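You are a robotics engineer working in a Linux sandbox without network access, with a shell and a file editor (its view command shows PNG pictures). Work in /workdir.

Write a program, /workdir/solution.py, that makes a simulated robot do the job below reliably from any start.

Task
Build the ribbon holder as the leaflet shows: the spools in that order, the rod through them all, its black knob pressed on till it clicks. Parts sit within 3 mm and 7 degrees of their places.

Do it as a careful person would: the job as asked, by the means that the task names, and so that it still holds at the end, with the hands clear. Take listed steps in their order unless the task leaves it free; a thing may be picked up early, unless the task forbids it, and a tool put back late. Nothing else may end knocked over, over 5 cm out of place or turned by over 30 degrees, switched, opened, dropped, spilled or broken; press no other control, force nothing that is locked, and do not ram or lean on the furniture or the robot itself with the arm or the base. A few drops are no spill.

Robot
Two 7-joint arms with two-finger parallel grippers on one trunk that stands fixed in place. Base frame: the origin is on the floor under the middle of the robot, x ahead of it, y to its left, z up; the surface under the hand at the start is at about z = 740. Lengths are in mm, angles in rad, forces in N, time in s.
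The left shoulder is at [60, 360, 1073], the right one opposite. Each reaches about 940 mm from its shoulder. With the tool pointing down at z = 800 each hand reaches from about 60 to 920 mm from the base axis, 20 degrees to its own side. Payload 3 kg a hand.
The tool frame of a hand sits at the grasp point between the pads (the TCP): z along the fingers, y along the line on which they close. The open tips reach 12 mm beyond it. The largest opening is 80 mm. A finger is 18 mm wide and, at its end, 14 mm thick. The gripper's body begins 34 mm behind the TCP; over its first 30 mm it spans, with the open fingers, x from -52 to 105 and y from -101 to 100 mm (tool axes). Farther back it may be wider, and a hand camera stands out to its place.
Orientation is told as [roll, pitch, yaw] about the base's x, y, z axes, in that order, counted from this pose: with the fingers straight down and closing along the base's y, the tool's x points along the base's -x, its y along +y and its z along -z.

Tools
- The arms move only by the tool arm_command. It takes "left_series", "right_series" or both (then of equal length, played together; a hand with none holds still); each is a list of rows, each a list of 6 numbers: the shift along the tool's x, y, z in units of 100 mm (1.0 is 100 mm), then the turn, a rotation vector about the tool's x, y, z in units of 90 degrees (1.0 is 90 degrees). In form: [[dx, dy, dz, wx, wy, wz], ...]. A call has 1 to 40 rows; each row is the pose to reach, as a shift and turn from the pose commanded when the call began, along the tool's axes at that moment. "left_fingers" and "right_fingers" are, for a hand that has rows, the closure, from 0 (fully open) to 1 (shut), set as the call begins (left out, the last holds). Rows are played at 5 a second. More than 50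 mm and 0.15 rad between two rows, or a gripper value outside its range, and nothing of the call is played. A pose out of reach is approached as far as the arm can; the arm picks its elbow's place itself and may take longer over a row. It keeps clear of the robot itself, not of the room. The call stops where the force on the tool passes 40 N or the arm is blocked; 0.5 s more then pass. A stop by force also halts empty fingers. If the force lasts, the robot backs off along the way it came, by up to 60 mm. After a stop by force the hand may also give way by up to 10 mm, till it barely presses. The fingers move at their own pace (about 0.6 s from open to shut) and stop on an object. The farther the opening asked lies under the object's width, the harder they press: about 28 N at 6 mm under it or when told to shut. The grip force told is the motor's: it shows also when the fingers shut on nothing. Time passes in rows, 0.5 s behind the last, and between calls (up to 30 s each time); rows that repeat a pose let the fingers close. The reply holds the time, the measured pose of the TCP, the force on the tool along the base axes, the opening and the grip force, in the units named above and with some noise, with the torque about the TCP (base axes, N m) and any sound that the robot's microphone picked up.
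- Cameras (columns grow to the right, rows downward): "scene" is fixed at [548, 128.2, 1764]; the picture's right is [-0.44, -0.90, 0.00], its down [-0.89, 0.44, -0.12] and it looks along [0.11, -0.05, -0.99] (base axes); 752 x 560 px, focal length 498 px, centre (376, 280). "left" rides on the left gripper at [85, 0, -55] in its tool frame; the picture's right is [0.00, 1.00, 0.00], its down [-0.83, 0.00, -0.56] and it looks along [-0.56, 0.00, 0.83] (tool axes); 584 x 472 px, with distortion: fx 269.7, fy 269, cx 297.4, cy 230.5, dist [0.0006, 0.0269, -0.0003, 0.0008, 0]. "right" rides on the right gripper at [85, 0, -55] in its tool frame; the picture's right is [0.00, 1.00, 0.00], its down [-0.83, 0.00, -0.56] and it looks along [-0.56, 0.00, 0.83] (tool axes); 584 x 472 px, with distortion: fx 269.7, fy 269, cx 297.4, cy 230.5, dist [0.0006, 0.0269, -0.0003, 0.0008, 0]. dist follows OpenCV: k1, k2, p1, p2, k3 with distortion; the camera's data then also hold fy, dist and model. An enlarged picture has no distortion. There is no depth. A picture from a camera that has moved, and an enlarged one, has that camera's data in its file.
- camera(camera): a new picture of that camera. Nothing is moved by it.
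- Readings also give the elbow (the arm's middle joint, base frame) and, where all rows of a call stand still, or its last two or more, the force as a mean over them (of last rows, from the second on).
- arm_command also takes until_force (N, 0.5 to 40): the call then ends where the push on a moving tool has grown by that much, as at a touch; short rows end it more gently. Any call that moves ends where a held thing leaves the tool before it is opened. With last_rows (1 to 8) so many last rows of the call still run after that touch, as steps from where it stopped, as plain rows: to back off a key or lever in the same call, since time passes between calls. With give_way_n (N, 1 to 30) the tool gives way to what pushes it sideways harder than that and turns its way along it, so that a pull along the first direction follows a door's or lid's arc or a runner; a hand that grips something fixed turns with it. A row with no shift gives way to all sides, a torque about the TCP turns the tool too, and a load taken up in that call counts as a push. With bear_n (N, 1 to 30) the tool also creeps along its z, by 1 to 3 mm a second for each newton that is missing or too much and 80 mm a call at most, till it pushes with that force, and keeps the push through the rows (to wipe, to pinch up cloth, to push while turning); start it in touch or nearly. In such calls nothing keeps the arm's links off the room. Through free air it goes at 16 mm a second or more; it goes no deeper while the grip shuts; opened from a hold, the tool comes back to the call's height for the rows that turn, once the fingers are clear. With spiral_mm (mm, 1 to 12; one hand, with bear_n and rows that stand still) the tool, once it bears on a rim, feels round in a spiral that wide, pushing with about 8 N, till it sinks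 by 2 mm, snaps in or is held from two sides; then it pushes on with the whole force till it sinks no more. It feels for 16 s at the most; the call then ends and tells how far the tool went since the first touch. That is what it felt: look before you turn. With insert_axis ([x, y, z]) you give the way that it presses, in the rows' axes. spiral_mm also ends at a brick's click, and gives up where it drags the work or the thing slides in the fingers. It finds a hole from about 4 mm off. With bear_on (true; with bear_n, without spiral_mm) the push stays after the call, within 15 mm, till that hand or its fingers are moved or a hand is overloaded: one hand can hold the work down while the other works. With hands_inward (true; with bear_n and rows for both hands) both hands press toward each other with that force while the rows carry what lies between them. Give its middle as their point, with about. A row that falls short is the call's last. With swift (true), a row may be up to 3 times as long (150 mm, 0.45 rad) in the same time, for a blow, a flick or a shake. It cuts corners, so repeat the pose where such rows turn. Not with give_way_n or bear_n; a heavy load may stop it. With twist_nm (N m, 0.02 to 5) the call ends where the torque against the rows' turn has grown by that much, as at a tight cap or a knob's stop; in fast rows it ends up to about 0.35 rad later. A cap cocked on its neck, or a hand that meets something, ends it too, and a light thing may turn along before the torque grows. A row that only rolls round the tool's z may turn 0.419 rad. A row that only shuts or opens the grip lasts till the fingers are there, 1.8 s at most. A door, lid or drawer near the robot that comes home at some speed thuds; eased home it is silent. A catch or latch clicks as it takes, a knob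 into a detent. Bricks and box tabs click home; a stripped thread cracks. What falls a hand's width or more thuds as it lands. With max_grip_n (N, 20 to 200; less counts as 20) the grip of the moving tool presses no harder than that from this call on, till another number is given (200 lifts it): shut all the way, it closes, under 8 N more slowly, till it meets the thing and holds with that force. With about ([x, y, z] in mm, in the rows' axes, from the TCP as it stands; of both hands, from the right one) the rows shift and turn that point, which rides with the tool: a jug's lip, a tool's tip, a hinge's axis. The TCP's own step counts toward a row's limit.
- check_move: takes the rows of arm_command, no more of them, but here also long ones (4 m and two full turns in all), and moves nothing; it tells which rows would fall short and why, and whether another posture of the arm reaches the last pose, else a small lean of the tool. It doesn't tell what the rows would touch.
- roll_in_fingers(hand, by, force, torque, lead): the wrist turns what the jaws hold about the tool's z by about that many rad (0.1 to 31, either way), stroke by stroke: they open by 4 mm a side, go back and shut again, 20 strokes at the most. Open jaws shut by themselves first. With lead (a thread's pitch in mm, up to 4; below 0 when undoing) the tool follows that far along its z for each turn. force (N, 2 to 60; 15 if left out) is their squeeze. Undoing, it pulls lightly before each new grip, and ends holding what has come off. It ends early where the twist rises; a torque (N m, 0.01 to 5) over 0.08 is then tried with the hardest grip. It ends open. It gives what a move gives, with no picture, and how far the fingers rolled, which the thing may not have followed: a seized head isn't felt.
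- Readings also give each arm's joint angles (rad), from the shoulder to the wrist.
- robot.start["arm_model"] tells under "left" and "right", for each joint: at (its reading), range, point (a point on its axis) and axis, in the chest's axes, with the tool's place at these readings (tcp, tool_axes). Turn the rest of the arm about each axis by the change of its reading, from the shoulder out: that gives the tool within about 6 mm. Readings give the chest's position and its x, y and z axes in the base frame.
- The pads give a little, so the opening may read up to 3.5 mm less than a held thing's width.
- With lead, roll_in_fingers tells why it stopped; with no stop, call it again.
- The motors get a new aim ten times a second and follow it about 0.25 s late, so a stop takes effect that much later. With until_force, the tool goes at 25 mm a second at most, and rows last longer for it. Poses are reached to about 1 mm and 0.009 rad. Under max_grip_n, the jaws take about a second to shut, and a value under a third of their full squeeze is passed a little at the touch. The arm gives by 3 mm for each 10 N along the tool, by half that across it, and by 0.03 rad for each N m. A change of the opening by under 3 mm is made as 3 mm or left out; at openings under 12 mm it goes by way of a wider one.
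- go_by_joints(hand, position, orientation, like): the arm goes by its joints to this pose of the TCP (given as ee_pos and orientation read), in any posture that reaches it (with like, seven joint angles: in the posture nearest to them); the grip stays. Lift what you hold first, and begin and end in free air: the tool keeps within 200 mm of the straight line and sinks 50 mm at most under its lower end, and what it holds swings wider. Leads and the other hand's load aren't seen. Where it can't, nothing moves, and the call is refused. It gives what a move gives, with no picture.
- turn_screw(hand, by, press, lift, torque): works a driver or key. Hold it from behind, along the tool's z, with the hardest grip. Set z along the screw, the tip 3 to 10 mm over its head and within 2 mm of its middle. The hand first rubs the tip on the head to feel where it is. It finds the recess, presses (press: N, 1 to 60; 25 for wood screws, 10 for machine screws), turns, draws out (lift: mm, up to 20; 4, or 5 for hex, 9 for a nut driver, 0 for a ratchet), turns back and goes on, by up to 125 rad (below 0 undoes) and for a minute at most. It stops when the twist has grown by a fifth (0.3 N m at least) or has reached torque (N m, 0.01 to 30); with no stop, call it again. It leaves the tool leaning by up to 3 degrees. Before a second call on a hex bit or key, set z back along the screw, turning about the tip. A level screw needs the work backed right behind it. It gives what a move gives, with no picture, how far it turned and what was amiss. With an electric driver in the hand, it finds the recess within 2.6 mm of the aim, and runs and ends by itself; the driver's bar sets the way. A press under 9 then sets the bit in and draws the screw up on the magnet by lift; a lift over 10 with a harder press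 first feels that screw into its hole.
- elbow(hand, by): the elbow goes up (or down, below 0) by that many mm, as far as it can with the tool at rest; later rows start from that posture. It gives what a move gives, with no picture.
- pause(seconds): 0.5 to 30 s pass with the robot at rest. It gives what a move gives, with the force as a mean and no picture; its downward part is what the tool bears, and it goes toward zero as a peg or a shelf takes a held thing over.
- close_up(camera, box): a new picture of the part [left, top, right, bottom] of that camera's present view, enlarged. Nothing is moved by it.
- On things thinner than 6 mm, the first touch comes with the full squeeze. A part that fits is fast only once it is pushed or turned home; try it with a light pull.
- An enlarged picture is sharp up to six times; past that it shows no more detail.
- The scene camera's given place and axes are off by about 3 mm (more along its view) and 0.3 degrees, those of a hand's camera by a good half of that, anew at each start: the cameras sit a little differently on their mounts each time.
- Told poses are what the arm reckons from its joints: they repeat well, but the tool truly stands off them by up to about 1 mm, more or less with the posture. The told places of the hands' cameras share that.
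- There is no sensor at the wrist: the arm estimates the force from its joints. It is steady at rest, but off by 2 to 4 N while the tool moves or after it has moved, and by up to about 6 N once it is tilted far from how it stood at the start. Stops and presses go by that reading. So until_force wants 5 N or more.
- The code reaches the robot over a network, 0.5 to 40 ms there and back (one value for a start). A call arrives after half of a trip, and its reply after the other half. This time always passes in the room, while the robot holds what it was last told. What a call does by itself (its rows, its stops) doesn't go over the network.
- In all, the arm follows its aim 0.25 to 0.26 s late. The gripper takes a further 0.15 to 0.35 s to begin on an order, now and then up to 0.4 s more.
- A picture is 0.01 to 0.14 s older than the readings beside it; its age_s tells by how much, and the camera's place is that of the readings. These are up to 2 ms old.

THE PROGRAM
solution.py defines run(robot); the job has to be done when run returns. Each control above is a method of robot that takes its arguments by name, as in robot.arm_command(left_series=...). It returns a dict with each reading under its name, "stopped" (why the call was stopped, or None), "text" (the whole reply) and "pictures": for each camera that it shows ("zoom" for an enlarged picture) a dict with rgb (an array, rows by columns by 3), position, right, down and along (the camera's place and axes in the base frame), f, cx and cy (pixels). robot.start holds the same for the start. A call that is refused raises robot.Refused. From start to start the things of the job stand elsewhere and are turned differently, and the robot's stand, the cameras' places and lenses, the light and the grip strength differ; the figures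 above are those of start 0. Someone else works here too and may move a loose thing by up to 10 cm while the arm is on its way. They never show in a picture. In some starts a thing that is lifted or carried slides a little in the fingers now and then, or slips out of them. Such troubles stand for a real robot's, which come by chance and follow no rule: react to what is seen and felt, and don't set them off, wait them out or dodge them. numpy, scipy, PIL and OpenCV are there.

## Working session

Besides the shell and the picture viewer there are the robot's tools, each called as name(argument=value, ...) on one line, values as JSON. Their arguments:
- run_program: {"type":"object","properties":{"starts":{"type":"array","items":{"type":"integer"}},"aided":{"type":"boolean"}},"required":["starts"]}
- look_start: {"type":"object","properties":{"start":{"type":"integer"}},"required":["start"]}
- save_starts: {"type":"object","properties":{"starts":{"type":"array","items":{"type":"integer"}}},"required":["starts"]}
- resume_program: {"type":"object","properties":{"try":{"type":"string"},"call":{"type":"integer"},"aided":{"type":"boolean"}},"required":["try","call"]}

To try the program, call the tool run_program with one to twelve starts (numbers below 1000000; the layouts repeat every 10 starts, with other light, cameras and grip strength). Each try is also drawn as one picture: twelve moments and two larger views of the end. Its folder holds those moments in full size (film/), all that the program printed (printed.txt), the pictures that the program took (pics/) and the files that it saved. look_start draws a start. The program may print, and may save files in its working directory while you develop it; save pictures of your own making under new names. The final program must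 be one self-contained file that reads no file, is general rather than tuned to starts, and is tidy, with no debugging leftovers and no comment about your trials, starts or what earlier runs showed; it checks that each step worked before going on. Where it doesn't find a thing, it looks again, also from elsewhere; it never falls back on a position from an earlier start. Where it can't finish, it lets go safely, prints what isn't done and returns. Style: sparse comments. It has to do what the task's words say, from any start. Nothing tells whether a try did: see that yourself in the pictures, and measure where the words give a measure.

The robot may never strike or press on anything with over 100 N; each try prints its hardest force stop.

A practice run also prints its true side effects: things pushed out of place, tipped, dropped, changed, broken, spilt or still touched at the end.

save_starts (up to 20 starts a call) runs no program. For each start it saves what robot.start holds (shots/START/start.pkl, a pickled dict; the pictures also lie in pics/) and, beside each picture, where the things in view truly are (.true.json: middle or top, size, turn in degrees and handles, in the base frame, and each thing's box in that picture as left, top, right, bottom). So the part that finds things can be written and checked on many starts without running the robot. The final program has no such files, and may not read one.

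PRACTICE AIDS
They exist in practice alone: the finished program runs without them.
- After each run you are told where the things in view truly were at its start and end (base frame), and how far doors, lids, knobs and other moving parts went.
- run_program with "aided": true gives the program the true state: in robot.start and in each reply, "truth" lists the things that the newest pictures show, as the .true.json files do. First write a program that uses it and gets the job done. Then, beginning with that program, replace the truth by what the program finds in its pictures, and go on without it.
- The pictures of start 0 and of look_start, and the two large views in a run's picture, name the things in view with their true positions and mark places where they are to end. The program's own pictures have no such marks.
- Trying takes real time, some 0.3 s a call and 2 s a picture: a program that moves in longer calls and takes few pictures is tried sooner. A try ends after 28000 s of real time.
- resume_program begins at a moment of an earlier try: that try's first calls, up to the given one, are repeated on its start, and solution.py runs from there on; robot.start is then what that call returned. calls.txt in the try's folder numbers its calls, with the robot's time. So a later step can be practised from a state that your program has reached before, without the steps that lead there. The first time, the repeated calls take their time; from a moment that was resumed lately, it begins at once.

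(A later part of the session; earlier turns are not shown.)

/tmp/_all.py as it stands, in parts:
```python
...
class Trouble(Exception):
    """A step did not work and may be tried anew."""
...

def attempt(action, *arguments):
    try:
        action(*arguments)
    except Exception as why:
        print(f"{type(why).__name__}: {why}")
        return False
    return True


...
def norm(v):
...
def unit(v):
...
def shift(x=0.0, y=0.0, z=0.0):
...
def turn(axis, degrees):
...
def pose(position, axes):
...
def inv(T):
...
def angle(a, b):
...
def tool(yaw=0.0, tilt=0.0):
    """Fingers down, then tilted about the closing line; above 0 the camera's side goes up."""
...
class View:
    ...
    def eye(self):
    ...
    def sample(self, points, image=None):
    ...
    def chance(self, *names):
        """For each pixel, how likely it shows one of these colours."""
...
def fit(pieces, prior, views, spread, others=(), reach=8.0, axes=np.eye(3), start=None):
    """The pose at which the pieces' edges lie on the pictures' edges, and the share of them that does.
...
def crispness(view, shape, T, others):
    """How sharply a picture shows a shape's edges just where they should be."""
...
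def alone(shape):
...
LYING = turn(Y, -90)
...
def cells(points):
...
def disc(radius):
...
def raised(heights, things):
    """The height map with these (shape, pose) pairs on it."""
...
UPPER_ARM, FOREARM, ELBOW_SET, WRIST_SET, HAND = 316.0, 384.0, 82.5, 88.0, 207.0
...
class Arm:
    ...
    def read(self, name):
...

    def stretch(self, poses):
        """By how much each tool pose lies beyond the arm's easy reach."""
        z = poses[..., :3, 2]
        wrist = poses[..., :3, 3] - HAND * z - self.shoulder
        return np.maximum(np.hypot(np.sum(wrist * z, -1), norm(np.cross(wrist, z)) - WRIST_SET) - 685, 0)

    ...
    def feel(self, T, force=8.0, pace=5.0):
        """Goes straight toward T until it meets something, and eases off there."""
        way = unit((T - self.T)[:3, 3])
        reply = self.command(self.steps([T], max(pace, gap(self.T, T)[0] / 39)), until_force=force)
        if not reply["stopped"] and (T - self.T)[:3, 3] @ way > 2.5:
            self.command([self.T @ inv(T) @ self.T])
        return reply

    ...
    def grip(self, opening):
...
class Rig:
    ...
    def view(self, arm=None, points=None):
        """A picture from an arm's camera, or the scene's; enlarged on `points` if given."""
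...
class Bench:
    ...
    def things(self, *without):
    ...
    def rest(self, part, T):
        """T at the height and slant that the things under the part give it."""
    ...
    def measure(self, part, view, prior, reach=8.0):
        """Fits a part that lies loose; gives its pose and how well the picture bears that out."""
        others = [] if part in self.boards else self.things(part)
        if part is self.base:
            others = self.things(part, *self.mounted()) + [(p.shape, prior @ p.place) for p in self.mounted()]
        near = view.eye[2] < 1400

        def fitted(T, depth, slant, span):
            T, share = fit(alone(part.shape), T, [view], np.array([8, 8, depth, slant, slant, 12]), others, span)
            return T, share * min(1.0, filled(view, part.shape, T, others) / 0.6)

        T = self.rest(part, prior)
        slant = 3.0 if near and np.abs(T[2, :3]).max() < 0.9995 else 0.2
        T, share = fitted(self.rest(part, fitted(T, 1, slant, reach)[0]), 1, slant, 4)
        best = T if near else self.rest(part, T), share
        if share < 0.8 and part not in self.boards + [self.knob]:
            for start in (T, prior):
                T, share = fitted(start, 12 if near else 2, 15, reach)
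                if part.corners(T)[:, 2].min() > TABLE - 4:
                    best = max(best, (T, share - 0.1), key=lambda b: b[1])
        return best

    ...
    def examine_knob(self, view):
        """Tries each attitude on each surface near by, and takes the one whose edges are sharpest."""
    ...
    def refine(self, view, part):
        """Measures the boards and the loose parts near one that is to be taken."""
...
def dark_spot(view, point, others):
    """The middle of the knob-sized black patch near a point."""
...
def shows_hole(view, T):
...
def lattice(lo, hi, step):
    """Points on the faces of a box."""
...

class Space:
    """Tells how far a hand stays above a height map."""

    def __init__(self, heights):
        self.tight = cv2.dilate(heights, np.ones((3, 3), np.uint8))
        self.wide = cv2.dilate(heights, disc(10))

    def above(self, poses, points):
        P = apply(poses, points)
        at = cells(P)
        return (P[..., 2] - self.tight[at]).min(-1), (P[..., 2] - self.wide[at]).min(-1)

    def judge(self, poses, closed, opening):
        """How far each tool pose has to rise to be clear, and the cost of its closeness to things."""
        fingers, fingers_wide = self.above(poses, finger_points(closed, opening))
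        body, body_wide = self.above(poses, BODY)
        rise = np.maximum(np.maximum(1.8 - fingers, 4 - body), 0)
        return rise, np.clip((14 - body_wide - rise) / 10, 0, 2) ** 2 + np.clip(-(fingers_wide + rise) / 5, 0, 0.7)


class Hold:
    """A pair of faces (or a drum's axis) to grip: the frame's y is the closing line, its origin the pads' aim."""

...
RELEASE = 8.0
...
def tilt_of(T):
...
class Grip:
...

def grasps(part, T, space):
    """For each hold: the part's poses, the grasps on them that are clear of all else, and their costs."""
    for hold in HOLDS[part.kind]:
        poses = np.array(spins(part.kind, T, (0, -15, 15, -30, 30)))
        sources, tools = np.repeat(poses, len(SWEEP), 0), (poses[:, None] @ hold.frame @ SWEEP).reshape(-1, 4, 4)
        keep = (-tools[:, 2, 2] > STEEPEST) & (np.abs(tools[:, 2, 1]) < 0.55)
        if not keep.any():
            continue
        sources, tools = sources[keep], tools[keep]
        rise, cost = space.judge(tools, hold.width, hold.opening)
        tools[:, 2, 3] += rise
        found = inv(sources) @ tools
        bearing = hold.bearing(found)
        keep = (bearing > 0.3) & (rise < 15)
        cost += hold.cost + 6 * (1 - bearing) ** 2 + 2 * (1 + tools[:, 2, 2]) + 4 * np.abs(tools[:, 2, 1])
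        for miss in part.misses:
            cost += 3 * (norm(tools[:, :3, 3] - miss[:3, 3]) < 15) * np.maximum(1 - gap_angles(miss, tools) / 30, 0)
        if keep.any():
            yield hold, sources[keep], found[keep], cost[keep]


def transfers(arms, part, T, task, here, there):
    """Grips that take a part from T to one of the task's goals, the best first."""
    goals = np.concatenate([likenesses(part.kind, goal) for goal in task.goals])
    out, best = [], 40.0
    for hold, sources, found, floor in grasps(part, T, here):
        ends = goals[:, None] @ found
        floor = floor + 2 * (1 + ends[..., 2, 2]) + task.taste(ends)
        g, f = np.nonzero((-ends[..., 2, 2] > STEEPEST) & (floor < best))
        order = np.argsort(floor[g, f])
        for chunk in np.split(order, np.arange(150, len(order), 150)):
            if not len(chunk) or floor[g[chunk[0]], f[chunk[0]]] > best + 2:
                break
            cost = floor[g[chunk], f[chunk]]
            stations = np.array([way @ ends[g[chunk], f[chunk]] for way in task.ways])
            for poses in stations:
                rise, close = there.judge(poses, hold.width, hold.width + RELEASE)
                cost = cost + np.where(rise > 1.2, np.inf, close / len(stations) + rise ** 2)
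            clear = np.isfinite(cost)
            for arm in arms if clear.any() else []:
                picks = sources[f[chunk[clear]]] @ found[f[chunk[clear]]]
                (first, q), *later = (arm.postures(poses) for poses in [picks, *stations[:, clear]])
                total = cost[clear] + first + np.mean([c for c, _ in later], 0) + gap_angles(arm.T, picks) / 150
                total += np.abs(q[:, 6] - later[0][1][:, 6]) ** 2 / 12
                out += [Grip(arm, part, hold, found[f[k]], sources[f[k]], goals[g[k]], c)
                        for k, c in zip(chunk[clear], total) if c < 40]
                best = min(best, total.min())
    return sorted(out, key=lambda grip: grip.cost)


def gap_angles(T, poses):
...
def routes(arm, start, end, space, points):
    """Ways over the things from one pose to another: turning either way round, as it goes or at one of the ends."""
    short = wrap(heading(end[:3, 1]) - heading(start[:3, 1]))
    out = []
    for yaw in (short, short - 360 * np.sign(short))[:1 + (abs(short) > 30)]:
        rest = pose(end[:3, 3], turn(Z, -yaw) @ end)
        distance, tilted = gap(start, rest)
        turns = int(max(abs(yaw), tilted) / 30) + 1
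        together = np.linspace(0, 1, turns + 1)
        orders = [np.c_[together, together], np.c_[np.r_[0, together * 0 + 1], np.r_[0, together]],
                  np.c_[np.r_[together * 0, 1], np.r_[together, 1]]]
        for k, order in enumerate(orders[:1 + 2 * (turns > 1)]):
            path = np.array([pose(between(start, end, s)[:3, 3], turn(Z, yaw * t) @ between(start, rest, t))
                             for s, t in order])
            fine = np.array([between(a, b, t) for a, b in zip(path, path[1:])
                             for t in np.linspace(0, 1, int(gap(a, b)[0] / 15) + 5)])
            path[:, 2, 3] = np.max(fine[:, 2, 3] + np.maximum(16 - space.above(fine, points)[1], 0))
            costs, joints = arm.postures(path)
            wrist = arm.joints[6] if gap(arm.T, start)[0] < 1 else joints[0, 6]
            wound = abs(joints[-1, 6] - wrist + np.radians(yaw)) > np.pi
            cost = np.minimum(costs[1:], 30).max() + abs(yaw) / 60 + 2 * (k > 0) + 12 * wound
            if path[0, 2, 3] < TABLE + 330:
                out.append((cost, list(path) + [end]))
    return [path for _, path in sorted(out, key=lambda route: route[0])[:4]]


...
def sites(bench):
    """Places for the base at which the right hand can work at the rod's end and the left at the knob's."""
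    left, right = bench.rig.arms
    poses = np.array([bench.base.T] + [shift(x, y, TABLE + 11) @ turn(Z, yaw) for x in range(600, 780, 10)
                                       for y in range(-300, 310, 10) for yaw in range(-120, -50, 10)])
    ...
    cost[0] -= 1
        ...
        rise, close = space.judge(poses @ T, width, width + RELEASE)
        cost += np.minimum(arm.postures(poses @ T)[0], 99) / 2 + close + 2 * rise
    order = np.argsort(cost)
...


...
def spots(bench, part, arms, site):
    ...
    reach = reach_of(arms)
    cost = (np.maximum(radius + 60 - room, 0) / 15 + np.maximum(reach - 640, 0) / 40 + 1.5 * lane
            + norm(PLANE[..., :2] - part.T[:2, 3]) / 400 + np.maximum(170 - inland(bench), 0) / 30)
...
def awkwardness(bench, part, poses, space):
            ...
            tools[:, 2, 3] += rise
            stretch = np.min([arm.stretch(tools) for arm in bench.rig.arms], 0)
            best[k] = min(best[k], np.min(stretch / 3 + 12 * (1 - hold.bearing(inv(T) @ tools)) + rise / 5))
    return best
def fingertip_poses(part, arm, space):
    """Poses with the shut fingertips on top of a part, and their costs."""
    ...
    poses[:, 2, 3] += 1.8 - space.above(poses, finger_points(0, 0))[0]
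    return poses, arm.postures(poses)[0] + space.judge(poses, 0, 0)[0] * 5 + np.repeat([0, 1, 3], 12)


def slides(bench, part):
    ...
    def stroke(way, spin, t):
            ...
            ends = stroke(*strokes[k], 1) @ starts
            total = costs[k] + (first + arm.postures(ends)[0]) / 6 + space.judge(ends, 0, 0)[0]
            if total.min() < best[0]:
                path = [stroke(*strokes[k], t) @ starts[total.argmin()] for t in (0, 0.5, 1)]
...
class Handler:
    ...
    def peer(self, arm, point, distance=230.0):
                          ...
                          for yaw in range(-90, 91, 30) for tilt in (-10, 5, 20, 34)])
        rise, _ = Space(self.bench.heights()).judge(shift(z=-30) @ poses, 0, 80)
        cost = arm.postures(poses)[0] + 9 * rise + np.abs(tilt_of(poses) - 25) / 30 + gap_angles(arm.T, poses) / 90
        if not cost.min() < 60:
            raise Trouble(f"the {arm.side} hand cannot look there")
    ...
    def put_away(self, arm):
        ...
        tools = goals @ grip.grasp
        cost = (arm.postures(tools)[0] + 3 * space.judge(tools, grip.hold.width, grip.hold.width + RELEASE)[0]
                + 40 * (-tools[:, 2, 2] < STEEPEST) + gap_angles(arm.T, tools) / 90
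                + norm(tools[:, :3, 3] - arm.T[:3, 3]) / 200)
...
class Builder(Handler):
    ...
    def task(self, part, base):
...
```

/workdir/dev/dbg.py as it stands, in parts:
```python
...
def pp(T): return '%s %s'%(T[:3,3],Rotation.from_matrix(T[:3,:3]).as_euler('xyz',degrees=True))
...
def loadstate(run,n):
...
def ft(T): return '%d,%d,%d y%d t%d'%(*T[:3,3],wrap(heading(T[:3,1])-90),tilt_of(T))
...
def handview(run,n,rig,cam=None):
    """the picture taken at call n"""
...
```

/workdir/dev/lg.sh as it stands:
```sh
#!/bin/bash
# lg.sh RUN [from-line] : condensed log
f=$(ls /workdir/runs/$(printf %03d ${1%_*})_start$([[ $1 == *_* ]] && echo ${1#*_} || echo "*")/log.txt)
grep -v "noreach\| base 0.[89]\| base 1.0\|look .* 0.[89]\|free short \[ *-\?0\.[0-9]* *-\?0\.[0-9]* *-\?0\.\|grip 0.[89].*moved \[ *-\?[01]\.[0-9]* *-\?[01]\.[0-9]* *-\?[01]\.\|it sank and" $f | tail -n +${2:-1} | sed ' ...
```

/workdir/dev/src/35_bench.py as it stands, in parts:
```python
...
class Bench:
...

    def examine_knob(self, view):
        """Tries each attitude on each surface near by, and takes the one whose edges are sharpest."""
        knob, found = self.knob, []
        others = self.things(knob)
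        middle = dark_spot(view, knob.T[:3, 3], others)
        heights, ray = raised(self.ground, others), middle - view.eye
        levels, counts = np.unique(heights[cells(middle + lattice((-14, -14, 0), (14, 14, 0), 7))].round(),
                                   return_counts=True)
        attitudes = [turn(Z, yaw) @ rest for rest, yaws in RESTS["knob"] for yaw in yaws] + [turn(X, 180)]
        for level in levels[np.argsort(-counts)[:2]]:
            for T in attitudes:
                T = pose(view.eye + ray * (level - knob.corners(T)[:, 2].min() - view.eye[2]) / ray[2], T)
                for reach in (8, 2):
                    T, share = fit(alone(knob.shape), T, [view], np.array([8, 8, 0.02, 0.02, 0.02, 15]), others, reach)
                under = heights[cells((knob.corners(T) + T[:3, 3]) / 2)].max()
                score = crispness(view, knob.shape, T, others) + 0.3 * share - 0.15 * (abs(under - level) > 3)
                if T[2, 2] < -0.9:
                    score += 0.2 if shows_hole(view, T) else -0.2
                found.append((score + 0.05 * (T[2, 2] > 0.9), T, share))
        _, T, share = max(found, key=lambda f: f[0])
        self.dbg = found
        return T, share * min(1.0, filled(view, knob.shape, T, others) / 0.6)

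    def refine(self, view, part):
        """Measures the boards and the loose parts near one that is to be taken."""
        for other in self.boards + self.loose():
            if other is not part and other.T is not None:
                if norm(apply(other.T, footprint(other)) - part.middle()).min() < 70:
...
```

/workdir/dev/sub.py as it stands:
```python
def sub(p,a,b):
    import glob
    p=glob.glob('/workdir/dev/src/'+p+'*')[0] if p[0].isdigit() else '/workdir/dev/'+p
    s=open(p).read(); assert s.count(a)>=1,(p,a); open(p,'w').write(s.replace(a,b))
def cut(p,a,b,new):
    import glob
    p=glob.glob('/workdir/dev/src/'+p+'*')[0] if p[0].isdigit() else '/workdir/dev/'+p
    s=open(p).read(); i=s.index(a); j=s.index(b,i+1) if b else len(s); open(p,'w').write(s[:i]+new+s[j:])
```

View /tmp/a.png

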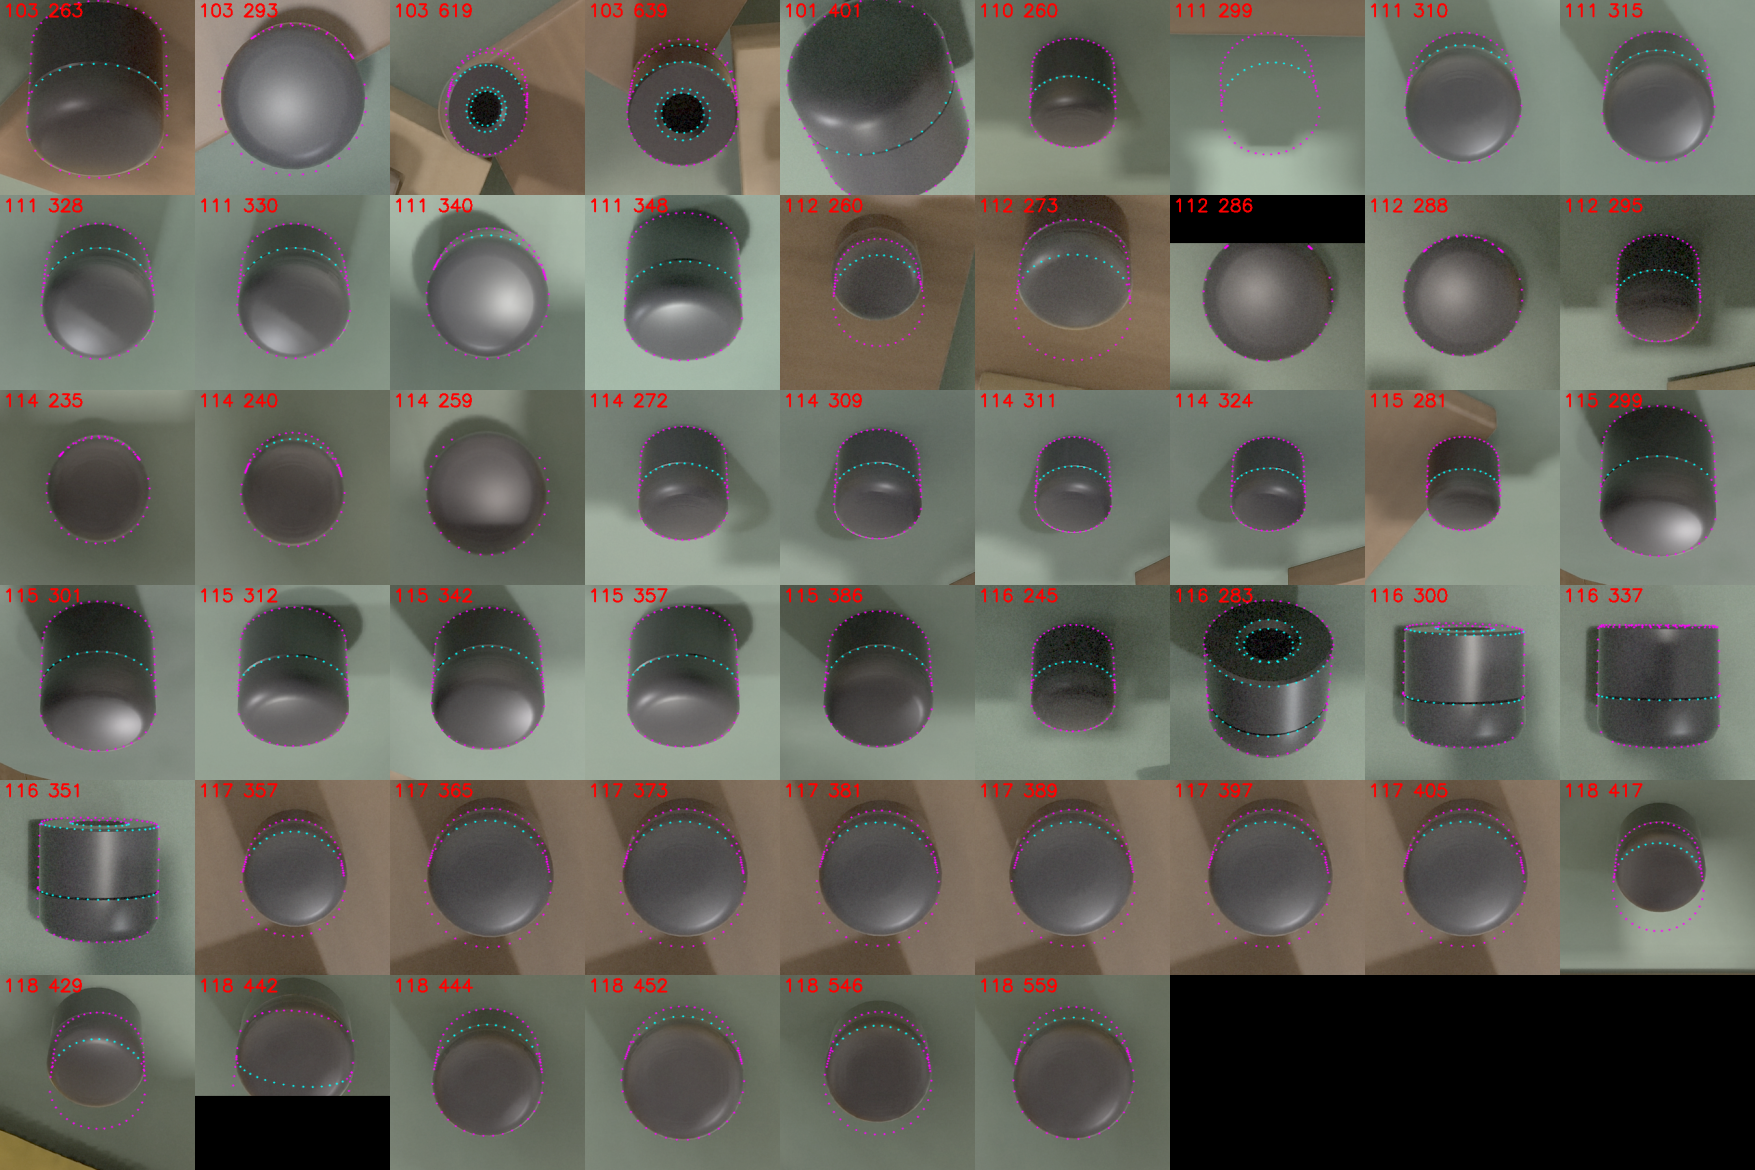

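```bash
cd /workdir && cat > /tmp/e.py <<'EOF'
exec(open('dev/sub.py').read())
cut('35','    def examine_knob(','    def refine(','''    def examine_knob(self, view):
        """Tries each attitude on each surface near by, and takes the one whose edges are sharpest."""
        knob, others, found = self.knob, self.things(self.knob), []
        middle = dark_spot(view, knob.T[:3, 3], others)
        heights, ray = raised(self.ground, others), middle - view.eye
        levels, counts = np.unique(heights[cells(middle + lattice((-14, -14, 0), (14, 14, 0), 7))].round(),
                                   return_counts=True)
        lying = [(turn(Z, yaw) @ LYING, 0) for yaw in range(0, 360, 30)]
        for level in levels[np.argsort(-counts)[:2]]:
            # the glossy side may mirror the table, so that the dark spot is the top alone
            for T, lift in lying + [(turn(X, flip), lift) for flip in (0, 180) for lift in (0, 5, 10)]:
                z = level - knob.corners(T)[:, 2].min()
                T = pose(view.eye + ray * (z + lift - view.eye[2]) / ray[2] - lift * Z, T)
                for reach in (3 if lift else 8, 2):
                    T, share = fit(alone(knob.shape), T, [view], np.array([8, 8, 0.02, 0.02, 0.02, 15]), others, reach)
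                corners = knob.corners(T)
                under = heights[cells((corners + T[:3, 3]) / 2)].max()
                crown = 0.85 * corners[corners[:, 2] > corners[:, 2].max() - 3] + 0.15 * T[:3, 3]
                black = view.sample(crown[None], view.chance("black", "white")).mean()
                score = crispness(view, knob.shape, T, others) + 0.3 * share + black - 0.15 * (abs(under - level) > 3)
                if T[2, 2] < -0.9:
                    score += 0.2 if shows_hole(view, T) else -0.2
                found.append((score + 0.05 * (T[2, 2] > 0.9), T, share * min(1.0, black / 0.6)))
        self.dbg = found
        return max(found, key=lambda f: f[0])[1:]

''')
EOF
python3 /tmp/e.py && python3 /tmp/k.py | awk '{printf "%s@%s %s,%s,%s %s %s u%s l%s| ", substr($1,4),$2,$3,$4,$5,$6,$7,$10,$12; if (NR%3==0) print ""}'; python3 -c "
import cv2; i=cv2.imread('/tmp/a.png'); cv2.imwrite('/tmp/a.png',cv2.resize(i,None,fx=.75,fy=.75,interpolation=cv2.INTER_AREA))"
```

```text
103@263 643,-291,759 z1 s0.75 u1.48 l1.33| 103@293 645,-292,760 z1 s0.82 u1.47 l1.12| 103@619 649,283,767 z-1 s0.71 u1.68 l1.43| 
103@639 652,278,766 z-1 s0.77 u1.53 l1.36| 101@401 608,118,750 z0 s0.88 u1.27 l1.66| 110@260 897,98,749 z1 s0.89 u1.58 l1.41| 
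111@299 621,-298,750 z-0 s0.10 u0.31 l0.32| 111@310 725,-263,749 z1 s0.92 u1.55 l1.36| 111@315 725,-263,749 z1 s0.94 u1.60 l1.33| 
111@328 619,225,749 z1 s0.91 u1.51 l1.35| 111@330 619,225,749 z1 s0.90 u1.51 l1.33| 111@340 618,224,749 z1 s0.91 u1.55 l1.28| 
111@348 618,225,750 z1 s0.74 u1.51 l1.32| 112@260 637,-330,756 z1 s0.72 u1.48 l1.34| 112@273 636,-328,759 z1 s0.59 u1.35 l1.28| 
112@286 618,-183,750 z1 s0.86 u1.71 l1.31| 112@288 618,-183,750 z1 s0.94 u1.68 l1.26| 112@295 616,-181,749 z1 s0.79 u1.46 l1.41| 
114@235 895,-98,749 z1 s0.93 u1.65 l1.32| 114@240 896,-97,749 z1 s0.86 u1.50 l1.31| 114@259 798,-62,749 z1 s0.80 u1.41 l1.24| 
114@272 796,-63,749 z1 s0.91 u1.68 l1.43| 114@309 777,77,749 z1 s0.95 u1.74 l1.50| 114@311 777,77,749 z1 s0.96 u1.75 l1.52| 
114@324 777,78,749 z1 s0.96 u1.77 l1.49| 115@281 646,-195,756 z1 s0.86 u1.63 l1.39| 115@299 614,324,750 z1 s0.89 u1.45 l1.31| 
115@301 614,324,749 z1 s0.88 u1.46 l1.35| 115@312 615,322,750 z1 s0.88 u1.63 l1.35| 115@342 608,324,750 z1 s0.91 u1.56 l1.47| 
115@357 609,322,750 z1 s0.88 u1.61 l1.33| 115@386 615,206,750 z1 s0.91 u1.63 l1.50| 116@245 662,-203,749 z1 s0.88 u1.60 l1.43| 
116@283 620,114,750 z0 s0.94 u1.41 l1.66| 116@300 621,114,750 z0 s0.94 u1.39 l1.59| 116@337 617,111,750 z0 s0.97 u1.43 l1.73| 
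116@351 617,112,750 z0 s0.92 u1.38 l1.56| 117@357 812,-308,756 z1 s0.76 u1.47 l1.32| 117@365 812,-308,756 z1 s0.76 u1.47 l1.30| 
117@373 812,-308,756 z1 s0.74 u1.47 l1.29| 117@381 813,-308,756 z1 s0.75 u1.47 l1.29| 117@389 813,-308,756 z1 s0.74 u1.46 l1.29| 
117@397 813,-308,756 z1 s0.75 u1.46 l1.30| 117@405 813,-308,756 z1 s0.75 u1.47 l1.29| 118@417 698,-497,749 z1 s0.84 u1.52 l1.29| 
118@429 698,-498,749 z1 s0.93 u1.49 l1.30| 118@442 698,-497,749 z1 s0.78 u1.43 l1.43| 118@444 698,-497,749 z1 s0.82 u1.48 l1.31| 
118@452 698,-497,749 z1 s0.81 u1.43 l1.29| 118@546 698,-497,749 z1 s0.80 u1.48 l1.30| 118@559 698,-497,749 z1 s0.80 u1.44 l1.28| 
```

View /tmp/a.png

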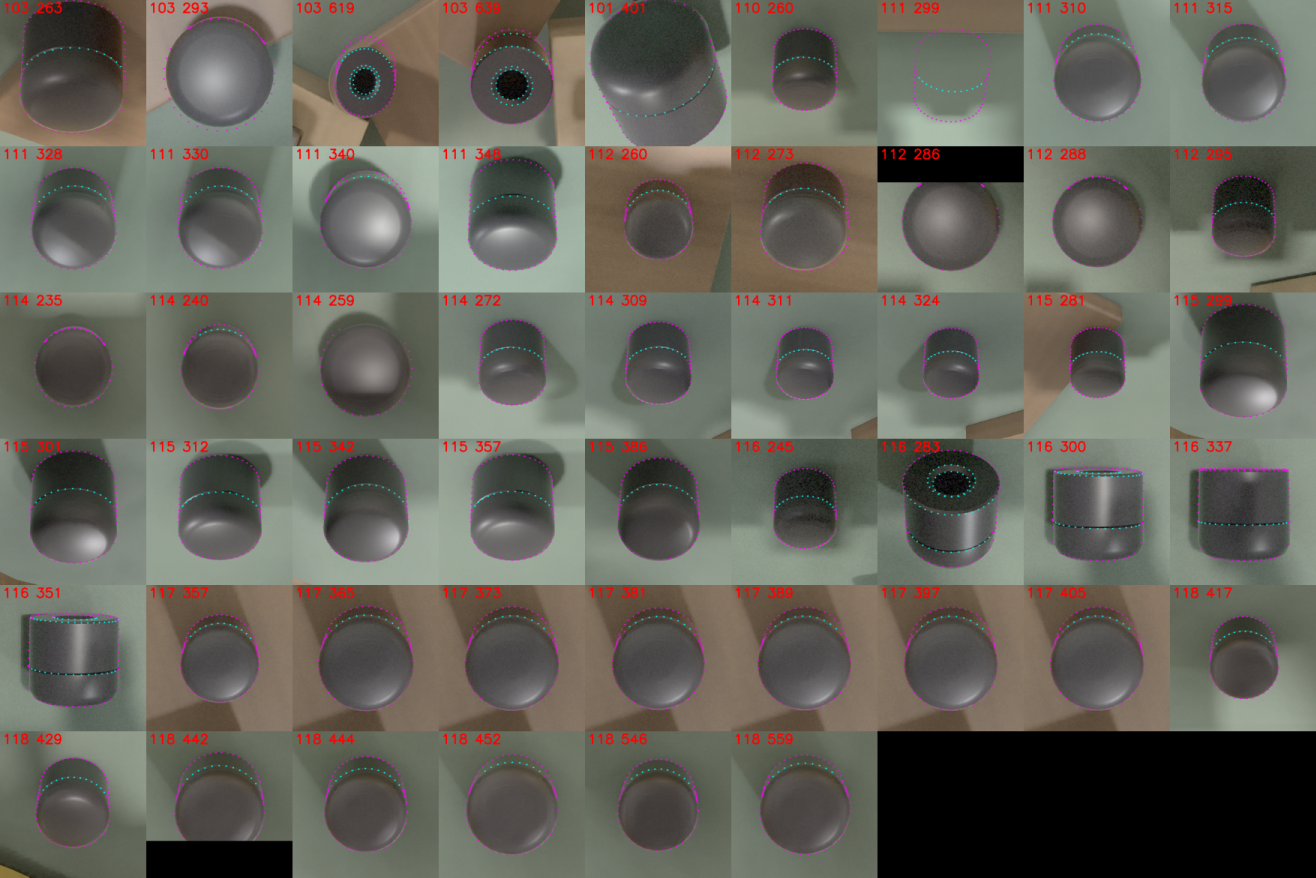

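```bash
cd /workdir && grep -h STOP runs/032_*/log.txt | sed 's/^ *[0-9]* *//' | cut -c1-100 | sort | uniq -c | sort -rn | head; dev/lg.sh 32_119 1 110 | head -70; grep -h "picked\|drag\|restage" runs/032_*/log.txt | awk '{print $2,$3,$4}' | sort | uniq -c | sort -rn | grep -v spool
```

```text
     80 STOP stopped in row 6 (right hand): the arm was blocked (forearm on something outside); the com
     31 STOP stopped in row 7 (right hand): the arm was blocked (forearm on something outside); the com
      3 STOP stopped in row 5 (right hand): it sank and bears again, or is held from two sides; the com
      2 STOP stopped in row 5 (left hand): it sank and bears again, or is held from two sides; the comm
      1 STOP stopped in row 7 (right hand): the force on the tool passed its limit at 40 N (the reading
      1 STOP stopped in row 5 (right hand): the held thing left the tool; the commanded pose is now the
      1 STOP stopped in row 3 (right hand): the force on the tool passed its limit at 40 N (the reading
      1 STOP stopped in row 21 (left hand): the force on the tool passed its limit at 50 N (the reading
      1 STOP stopped in row 2 (right hand): the arm was blocked (forearm on something outside); the com
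      1 STOP stopped in row 2 (left hand): the force on the tool passed its limit at 57 N (the readings
 4 find base [ 744.4 -143.8 751.4] [-0.7 0.7 -0. ]
 10 find parts board [ 750.4 -395.5 746. ] [ 1. 0. -0.]
 11 find reel board [748.9 102.4 747.7] [1. 0. 0.]
 12 find top rail [ 706.8 -408.5 756.5] [ 1. -0. -0.]
 13 find first panel [ 763.7 -326.1 755.3] [-1. -0.1 0. ]
 14 find second panel [ 916.6 -213.8 746. ] [ 0. 1. -0.]
 15 find red spool [794.1 47.1 771.2] [ 0. -1. -0.]
 16 find yellow spool [703.9 130. 771.3] [ 0. -1. -0.]
 17 find green spool [793.8 157.2 771.3] [ 0. -1. -0.]
 18 find blue spool [704.1 74. 771.2] [ 0. -1. -0.]
 19 find pink spool [794. 102.2 771.3] [ 0. -1. -0.]
 20 find rod [ 654.2 -471.6 764. ] [ 1. 0. -0.]
 21 find knob [ 667.7 -326. 760. ] [-0. -0. 1.]
 21 mounts ['[0.1 0. 1.3] [ 0. 0. -0.]', '[-1.6 -0.1 1. ] [-0. -0. 0.]']
 21 == lay_base wall 97
 29 picked base right c0.4 [ 743.8 -144.6 765.1] y46.5 t-0.3 -> [ 629.8 -120. 765.6] y179.8 t-0.3 w34.7
 34 feel right hit short [0.1 0.6 3.4] F [ 0.1 0.1 -0.5]
 37 == lower first panel wall 142
 43 feel right free short [-0.2 -1. -0.1] F [-0.2 -0.8 5.1]
 45 picked first panel right c6.3 [ 758.4 -326.8 763.2] y-174.6 t40.0 -> [ 630.2 -213.6 801.2] y90.1 t-49.7 w4
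 53 feel right hit short [ 0.2 0.1 18.8] F [-0.9 0.1 0.5]
 54 worm [ 0.2 -2.1 -12.2] [ 0.9 -0. -0.3] F [-0.9 -0.4 2. ]
 58 check panel True 0.95 [ 630.5 -202.8 795.4] moved [ 0.2 -0.1 0.2] [ 1.1 -0.2 -0.2]
 58 == lower second panel wall 201
 58 restage second panel 
 58 drag second panel
 61 restage second panel 
 61 drag second panel
 65 STOP stopped in row 7 (right hand): the arm was blocked (forearm on something outside); the com
 65 feel right hit short [ 6.6 0.7 27. ] F [-0.6 1.1 1.6]
 68 restage second panel 
 68 drag second panel
 72 STOP stopped in row 7 (right hand): the arm was blocked (forearm on something outside); the com
 72 feel right hit short [ 6.4 -0.7 26.9] F [-1. 0.3 0.6]
 75 restage second panel 
 75 drag second panel
 79 STOP stopped in row 7 (right hand): the arm was blocked (forearm on something outside); the com
 79 feel right hit short [ 6.6 0.5 27.7] F [-0.5 0.4 1.6]
 82 restage second panel 
 82 drag second panel
 86 STOP stopped in row 7 (right hand): the arm was blocked (forearm on something outside); the com
 86 feel right hit short [ 7.2 -0. 28.3] F [-0.6 -0.5 1.3]
 89 restage second panel 
 89 drag second panel
 93 STOP stopped in row 7 (right hand): the arm was blocked (forearm on something outside); the com
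 93 feel right hit short [ 6.4 0.8 27.3] F [-0.1 -0.1 2. ]
 97 restage second panel 
 97 drag second panel
101 STOP stopped in row 7 (right hand): the arm was blocked (forearm on something outside); the com
101 feel right hit short [ 6.6 1.4 27.2] F [ 0.1 -0.3 0.5]
104 restage second panel 
104 drag second panel
108 STOP stopped in row 7 (right hand): the arm was blocked (forearm on something outside); the com
108 feel right hit short [ 6.5 0.9 27.7] F [0. 0.7 1.8]
112 TROUBLE in pick there is no way to take the second panel
112 == clear_hands wall 382
119 CRASH Traceback (most recent call last):
 File "solution.py", line 1985, in attempt
 try: action(*arguments)
 ~~~~~~^^^^^^^^^^^^
 File "solution.py", line 1859, in audit
 if bench.find(part, whole, least=0.7) and gap(T, part.T)[0] > 20:
 ~~~~~~~~~~^^^^^^^^^^^^^^^^^^^^^^^^
 File "solution.py", line 1961, in g
 if after: after(self, r, *a, **k)
 ~~~~~^^^^^^^^^^^^^^^^^^
TypeError: <lambda>() got an unexpected keyword argument 'least'

119 == lower second panel wall 403
119 restage second panel 
    123 restage second panel
    117 drag second panel
     43 restage knob 
     27 drag knob 
     22 restage first panel
     20 picked knob left
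     18 picked first panel
     14 picked second panel
     13 drag first panel
     13 TROUBLE in drag
      9 picked top rail
      9 picked base right
      8 picked rod right
      6 picked knob right
      5 TROUBLE in restage
      3 picked base left
```

```bash
cd /workdir && cat > /tmp/e.py <<'EOF'
exec(open('dev/sub.py').read())
sub('35','        self.dbg = found\n','')
sub('35','best = T if near else self.rest(part, T), share','best = T if near and part not in self.boards else self.rest(part, T), share')
sub('10','''def attempt(''','''class NoGrip(Trouble):
    """A part cannot be taken as it lies."""


def attempt(''')
# links
sub('30','''    def stretch(self, poses):''','''    def forearm(self, poses):
        """For each tool pose: points from the wrist along the forearm, about as low as it may lie."""
        z = poses[..., :3, 2]
        back = poses[..., :3, 3] - HAND * z
        wrist = back + WRIST_SET * unit(np.cross(np.cross(z, (self.shoulder - back) * (X + Y)), z))
        return wrist[..., None, :] + unit(self.shoulder - wrist)[..., None, :] * np.arange(0, 250, 40)[:, None]

    def stretch(self, poses):''')
sub('30','''until_force=force)
''','''until_force=force)
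        if "blocked" in (reply["stopped"] or ""):
            raise Trouble(f"the {self.side} arm was blocked")
''')
cut('40','class Space:','    def above(','''class Space:
    """Tells how far a hand and its forearm stay above a height map."""

    def __init__(self, heights):
        self.tight = cv2.dilate(heights, np.ones((3, 3), np.uint8))
        self.wide = cv2.dilate(heights, disc(10))
        # the lowest places for the middle of a ball as thick as the wrist
        self.ball = np.max([cv2.dilate(self.wide[::4, ::4], disc(radius / 4)) + rise
                            for radius, rise in ((16, 62), (32, 56), (48, 44), (56, 22))], 0)

    def headroom(self, arm, poses):
        P = arm.forearm(poses)
        i, j = cells(P)
        return (P[..., 2] - self.ball[i // 4, j // 4]).min(-1)

    def postures(self, arm, poses):
        """Like the arm's own, with the cost of a forearm that comes close to things."""
        cost, joints = arm.postures(poses)
        room = self.headroom(arm, poses)
        return cost + np.where(room < 0, np.inf, (np.maximum(16 - room, 0) / 9) ** 2), joints

''')
sub('40','''(first, q), *later = (arm.postures(poses) for poses in [picks, *stations[:, clear]])''','''(first, q), *later = (space.postures(arm, poses) for poses in [picks, *stations[:, clear]])''')
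sub('40','def transfers(arms, part, T, task, here, there):','def transfers(part, T, task, space):')
sub('40','grasps(part, T, here)','grasps(part, T, space)')
sub('40','there.judge(','space.judge(')
sub('40','for arm in arms if clear.any()','for arm in task.arms if clear.any()')
sub('40','''            path[:, 2, 3] = np.max(fine[:, 2, 3] + np.maximum(16 - space.above(fine, points)[1], 0))
''','''            room = np.minimum(space.above(fine, points)[1], space.headroom(arm, fine))
            path[:, 2, 3] = np.max(fine[:, 2, 3] + np.maximum(16 - room, 0))
''')
sub('40','''        for miss in part.misses:
            cost += 3 * (norm(tools[:, :3, 3] - miss[:3, 3]) < 15) * np.maximum(1 - gap_angles(miss, tools) / 30, 0)
''','''        cost += distrust(part, tools)
''')
sub('40','''def grasps(part''','''def distrust(part, tools):
    """The cost of tool poses that are like those that have missed this part."""
    return sum(3 * (norm(tools[:, :3, 3] - miss[:3, 3]) < 15) * np.maximum(1 - gap_angles(miss, tools) / 30, 0)
               for miss in part.misses)


def grasps(part''')
sub('45','np.minimum(arm.postures(poses @ T)[0], 99)','np.minimum(space.postures(arm, poses @ T)[0], 99)')
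sub('45','''            stretch = np.min([arm.stretch(tools) for arm in bench.rig.arms], 0)
''','''            stretch = np.min([arm.stretch(tools) + np.maximum(8 - space.headroom(arm, tools), 0)
                              for arm in bench.rig.arms], 0)
''')
sub('45','''    return poses, arm.postures(poses)[0] + space.judge(poses, 0, 0)[0] * 5 + np.repeat([0, 1, 3], 12)
''','''    cost = space.postures(arm, poses)[0] + 5 * space.judge(poses, 0, 0)[0] + 4 * distrust(part, poses)
    return poses, cost + np.repeat([0, 1, 3], 12)
''')
sub('45','''            total = costs[k] + (first + arm.postures(ends)[0]) / 6 + space.judge(ends, 0, 0)[0]
''','''            total = costs[k] + (first + space.postures(arm, ends)[0]) / 6 + space.judge(ends, 0, 0)[0]
            total[space.headroom(arm, stroke(*strokes[k], 0.5) @ starts) < 0] = np.inf
''')
sub('45','+ 1.5 * lane','+ 3 * lane')
sub('50','''        rise, _ = Space(self.bench.heights()).judge(shift(z=-30) @ poses, 0, 80)
        cost = arm.postures(poses)[0] + 9 * rise + np.abs(tilt_of(poses) - 25) / 30 + gap_angles(arm.T, poses) / 90
''','''        space = Space(self.bench.heights())
        cost = (space.postures(arm, poses)[0] + 9 * space.judge(shift(z=-30) @ poses, 0, 80)[0]
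                + np.abs(tilt_of(poses) - 25) / 30 + gap_angles(arm.T, poses) / 90)
''')
sub('50','cost = (arm.postures(tools)[0] + 3 * space.judge(tools, grip.hold.width, grip.hold.width + RELEASE)[0]\n','cost = (space.postures(arm, tools)[0] + 3 * space.judge(tools, grip.hold.width, grip.hold.width + RELEASE)[0]\n')
EOF
python3 /tmp/e.py && cat > /tmp/t.py <<'EOF'
exec(open('dev/dbg.py').read())
B,b,rig=loadstate('32_119',58)
sp=Space(b.heights()); p=b.panels[1]
t=time.time(); Space(b.heights()); print(time.time()-t)
poses,c=fingertip_poses(p,rig.right,sp)
for T,cc,h,pc in zip(poses,c,sp.headroom(rig.right,poses),rig.right.postures(poses)[0]):
    if np.isfinite(pc): print(ft(T),'%.1f room %.0f post %.1f'%(cc,h,pc))
EOF
python3 /tmp/t.py; dev/lg.sh 32_114 1 120 | sed -n '/press_knob/,$p' | head -50
```

```text
0.01868414878845215
903,-210,768 y164 t29 1.5 room 26 post 1.5
902,-216,768 y-170 t29 0.9 room 38 post 0.9
905,-221,768 y-145 t29 5.5 room 94 post 5.5
902,-209,768 y164 t40 inf room -4 post 1.1
902,-216,768 y-170 t40 inf room -3 post 2.4
904,-222,768 y-145 t40 3.0 room 61 post 3.0
902,-209,768 y164 t48 inf room -33 post 1.5
901,-216,768 y-170 t48 inf room -30 post 5.1
904,-222,768 y-145 t48 1.4 room 33 post 1.4
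897,-217,768 y-170 t19 3.0 room 63 post 2.0
896,-211,768 y164 t29 1.8 room 26 post 0.8
895,-217,768 y-170 t29 1.7 room 38 post 0.7
898,-222,768 y-145 t29 5.3 room 94 post 4.3
895,-211,768 y164 t40 inf room -4 post 0.8
895,-217,768 y-170 t40 inf room -2 post 2.2
897,-223,768 y-145 t40 3.1 room 61 post 2.1
895,-211,768 y164 t48 inf room -32 post 1.1
894,-217,768 y-170 t48 inf room -30 post 4.0
897,-223,768 y-145 t48 2.2 room 32 post 1.2
890,-212,766 y164 t19 5.0 room 53 post 2.0
889,-218,766 y-170 t19 4.2 room 62 post 1.2
892,-223,768 y-145 t19 8.1 room 126 post 5.1
889,-212,768 y164 t29 3.4 room 23 post 0.4
888,-218,768 y-170 t29 3.6 room 39 post 0.6
891,-224,768 y-145 t29 6.4 room 94 post 3.4
888,-212,768 y164 t40 inf room -10 post 0.6
887,-218,768 y-170 t40 inf room -2 post 2.1
890,-224,768 y-145 t40 4.5 room 57 post 1.5
887,-212,768 y164 t48 inf room -32 post 1.2
887,-218,768 y-170 t48 inf room -30 post 3.6
890,-224,768 y-145 t48 3.9 room 27 post 0.9
231 == press_knob wall 554
231 restage knob 
231 drag knob
235 restage knob 
244 picked knob right c4.6 [893.6 -99.7 756. ] y-165.4 t36.1 -> [792.5 48. 756.3] y-179.9 t36.1 w20.9
247 grip 0.79 [794.4 48.5 780.4] moved [-1.3 -0.2 -0.1] [ 0. 11. -0.1]
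248 STOP stopped in row 2 (right hand): the arm was blocked (forearm on something outside); the com
248 TROUBLE in restage the right arm stopped on its way: stopped in row 2 (right hand): the arm was blocked (forearm on 
248 == clear_hands wall 627
250 put_away right
255 feel right hit short [-0.3 0.5 5.1] F [-0.2 1. -0.1]
265 TROUBLE in see_base the base is not where it was
265 search base
267 find base [603.1 51.2 751.1] [-0.1 -1. 0. ]
267 == press_knob wall 666
276 picked knob left c3.1 [795.5 -62.1 758.1] y-29.9 t-27.9 -> [616.5 159.3 779.6] y82.9 t62.1 w20.9
281 feel right hit short [-0.1 -7.7 -0.8] F [ 0.3 -1.1 -0.5]
282 base 0.59 [601.6 54.1 750.3] moved [-1.5 2.9 -0.7] [-0. 0. -0.2]
285 feel left hit short [ 2.7 4.9 25.2] F [1. 5.3 3.7]
287 base 0.58 [601. 55.6 750.1] moved [-0.6 1.4 -0.9] [ 0. -0. 0.9]
291 feel left hit short [ 1.7 13.7 0.2] F [-1.4 5.8 2.6]
292 worm [ 0.7 -5.2 2.2] [-0.3 0. -0.8] F [1.8 9.3 1.9]
293 squeeze 22 [615.8 166.4 794.7] [590.6 -79.5 784.4] [ 1.9 19.9 5.7] [ -4.3 -23.7 1.1]
294 squeeze 30 [616.5 164.8 796. ] [591.5 -77.8 784.2] [ 2.4 25.7 10.7] [ -4.5 -32.5 1.1]
295 squeeze 2 [614.9 166.2 795.3] [588.3 -78.3 785. ] [0.5 3.1 7. ] [0.8 0.4 0.5]
298 TROUBLE in press_knob the knob did not click
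298 == clear_hands wall 829
300 put_away left
303 grip 0.78 [783.3 82.9 783.7] moved [2.8 1.7 6.9] [ 3.5 -6.1 0. ]
305 feel left hit short [ 0.6 -0.4 1.4] F [ 0.9 1.4 -1.6]
309 look knob 0.59 [783.7 82. 751.2] moved [-2.9 -1.6 3.7] [-110.8 -59.8 125.7]
310 find knob [777.3 78.6 749.7] [-0. 0. 1.]
319 base 0.70 [601. 54.4 751.2] moved [ 0. -1.1 0.2] [-0. -0. 0.5]
319 == press_knob wall 880
328 picked knob left c2.3 [777.5 77.9 756. ] y44.8 t-28.1 -> [611.8 160.4 779.7] y84.2 t61.9 w20.9
333 feel right hit short [-0.3 -6. 0. ] F [-0.9 0.7 -0.9]
334 base 0.59 [600.5 57.8 750. ] moved [-0.5 3.4 -1. ] [ 0. -0. -0.1]
337 feel left hit short [ 2.3 5.3 25.5] F [1.2 6.2 3.5]
339 base 0.58 [599.7 59.1 750.2] moved [-0.8 1.2 -0.8] [-0. 0. 0.6]
343 feel left hit short [ 0.9 12.3 0.5] F [-0.5 4.7 2.4]
344 worm [-1.1 -4.1 1.3] [-0.1 -0.7 0. ] F [-0.7 10.5 1.9]
345 squeeze 22 [610.3 170.5 792.7] [591.1 -76.8 785.4] [-0.3 21.3 2.4] [ -4.3 -22.8 2.5]
346 squeeze 30 [611. 169.7 793.8] [592.1 -76.3 785.5] [-0.9 28.6 5.7] [ -4.8 -30.7 2.4]
347 squeeze 2 [609.2 171.1 793.9] [589.6 -78.8 785.6] [-1. 3.7 3.3] [-0.6 -0.2 2.3]
350 TROUBLE in press_knob the knob did not click
350 == clear_hands wall 1032
352 put_away left
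356 grip 0.73 [619.8 319.5 780.3] moved [-0. -0. 0.2] [-0.4 1.3 -0. ]
362 look knob 0.62 [595.9 313.1 726.1] moved [-24.6 -7.2 -20.7] [-117.5 -1.4 108.5]
363 find knob [632.2 324.1 749.9] [0. 0. 1.]
```

```bash
cd /workdir && cat > /tmp/t.py <<'EOF'
exec(open('dev/dbg.py').read())
B,b,rig=loadstate('32_119',58)
sp=Space(b.heights())
for n in (68,75):
    v=handview('32_119',n,rig,'right'); T=shift(z=-70)@v.T@inv(rig.right.mount); print(ft(T), sp.headroom(rig.right,T[None]))
B,b,rig=loadstate('32_114',231)
sp=Space(b.heights(b.knob)); print(pp(b.base.T))
for z in (786,780,770): print(sp.headroom(rig.right,(shift(792.5,48,z)@tool(-179.9,36.1))[None]))
print(sp.headroom(rig.right,(shift(893.6,-99.7,756)@tool(-165.4,36.1))[None]))
EOF
python3 /tmp/t.py; sed -n 60,68p runs/032_start119/calls.txt
```

```text
908,-210,783 y164 t40 [6.98]
908,-211,783 y164 t40 [7.29]
[619.97  -4.69 751.56] [ -0.     0.04 -90.22]
[47.65]
[41.65]
[31.65]
[68.98]
60 96.8 s arm_command
61 96.8 s camera
62 104.0 s check_move
63 105.1 s arm_command
64 106.5 s arm_command
65 108.2 s arm_command
66 109.3 s arm_command
67 110.6 s arm_command
68 110.6 s camera
```

```bash
cd /workdir && cat > /tmp/t.py <<'EOF'
exec(open('dev/dbg.py').read())
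def scan(arm,T,sp):
    c,q=arm.postures(T[None]); print(ft(T),c,q)
    z=T[:3,2]; back=T[:3,3]-HAND*z; tow=unit(np.cross(np.cross(z,(arm.shoulder-back)*(X+Y)),z))
    for q7 in q[0,6]+np.radians([-60,-45,-30,-15,0,15,30,45,60]):
        x6=T[:3,0]*np.cos(q7)-T[:3,1]*np.sin(q7); w=back+88*x6
        P=w+unit(arm.shoulder-w)*np.arange(0,250,40)[:,None]; i,j=cells(P)
        print('  q7 %.2f'%q7,w.round(),'off toward %.0f'%angle(x6,tow),'dist %.0f'%norm(w-arm.shoulder),'room %.0f'%(P[:,2]-sp.ball[i//4,j//4]).min())
B,b,rig=loadstate('32_119',58)
scan(rig.right,shift(908,-210,783)@tool(164,40),Space(b.heights()))
B,b,rig=loadstate('32_114',231)
scan(rig.right,shift(792.5,48,778)@tool(-179.9,36.1),Space(b.heights(b.knob)))
EOF
python3 /tmp/t.py
```

```text
908,-210,783 y164 t40 [1.08] [[ 0.16  1.28  0.02  0.95 -0.85  0.4  -1.99]]
  q7 -3.03 [ 713. -164.  885.] off toward 31 dist 707 room -1
  q7 -2.77 [ 711. -186.  889.] off toward 16 dist 698 room 2
  q7 -2.51 [ 713. -208.  896.] off toward 1 dist 694 room 9
  q7 -2.25 [ 721. -228.  906.] off toward 14 dist 694 room 28
  q7 -1.99 [ 732. -243.  919.] off toward 29 dist 699 room 51
  q7 -1.73 [ 746. -254.  933.] off toward 44 dist 708 room 93
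  q7 -1.46 [ 763. -259.  948.] off toward 59 dist 721 room 139
  q7 -1.20 [ 781. -259.  962.] off toward 74 dist 736 room 154
  q7 -0.94 [ 799. -253.  975.] off toward 89 dist 753 room 172
792,48,778 y-179 t36 [0.26] [[ 0.46  1.19  0.08  1.08 -0.91  0.44 -1.92]]
  q7 -2.96 [601.  32. 894.] off toward 29 dist 691 room -4
  q7 -2.70 [606.  10. 898.] off toward 14 dist 683 room 33
  q7 -2.44 [616.  -9. 906.] off toward 1 dist 679 room 40
  q7 -2.18 [630. -24. 916.] off toward 16 dist 680 room 38
  q7 -1.92 [647. -35. 928.] off toward 31 dist 686 room 38
  q7 -1.66 [665. -40. 941.] off toward 46 dist 697 room 44
  q7 -1.39 [683. -39. 954.] off toward 61 dist 711 room 63
  q7 -1.13 [701. -32. 967.] off toward 76 dist 728 room 74
  q7 -0.87 [716. -19. 979.] off toward 91 dist 745 room 89
```

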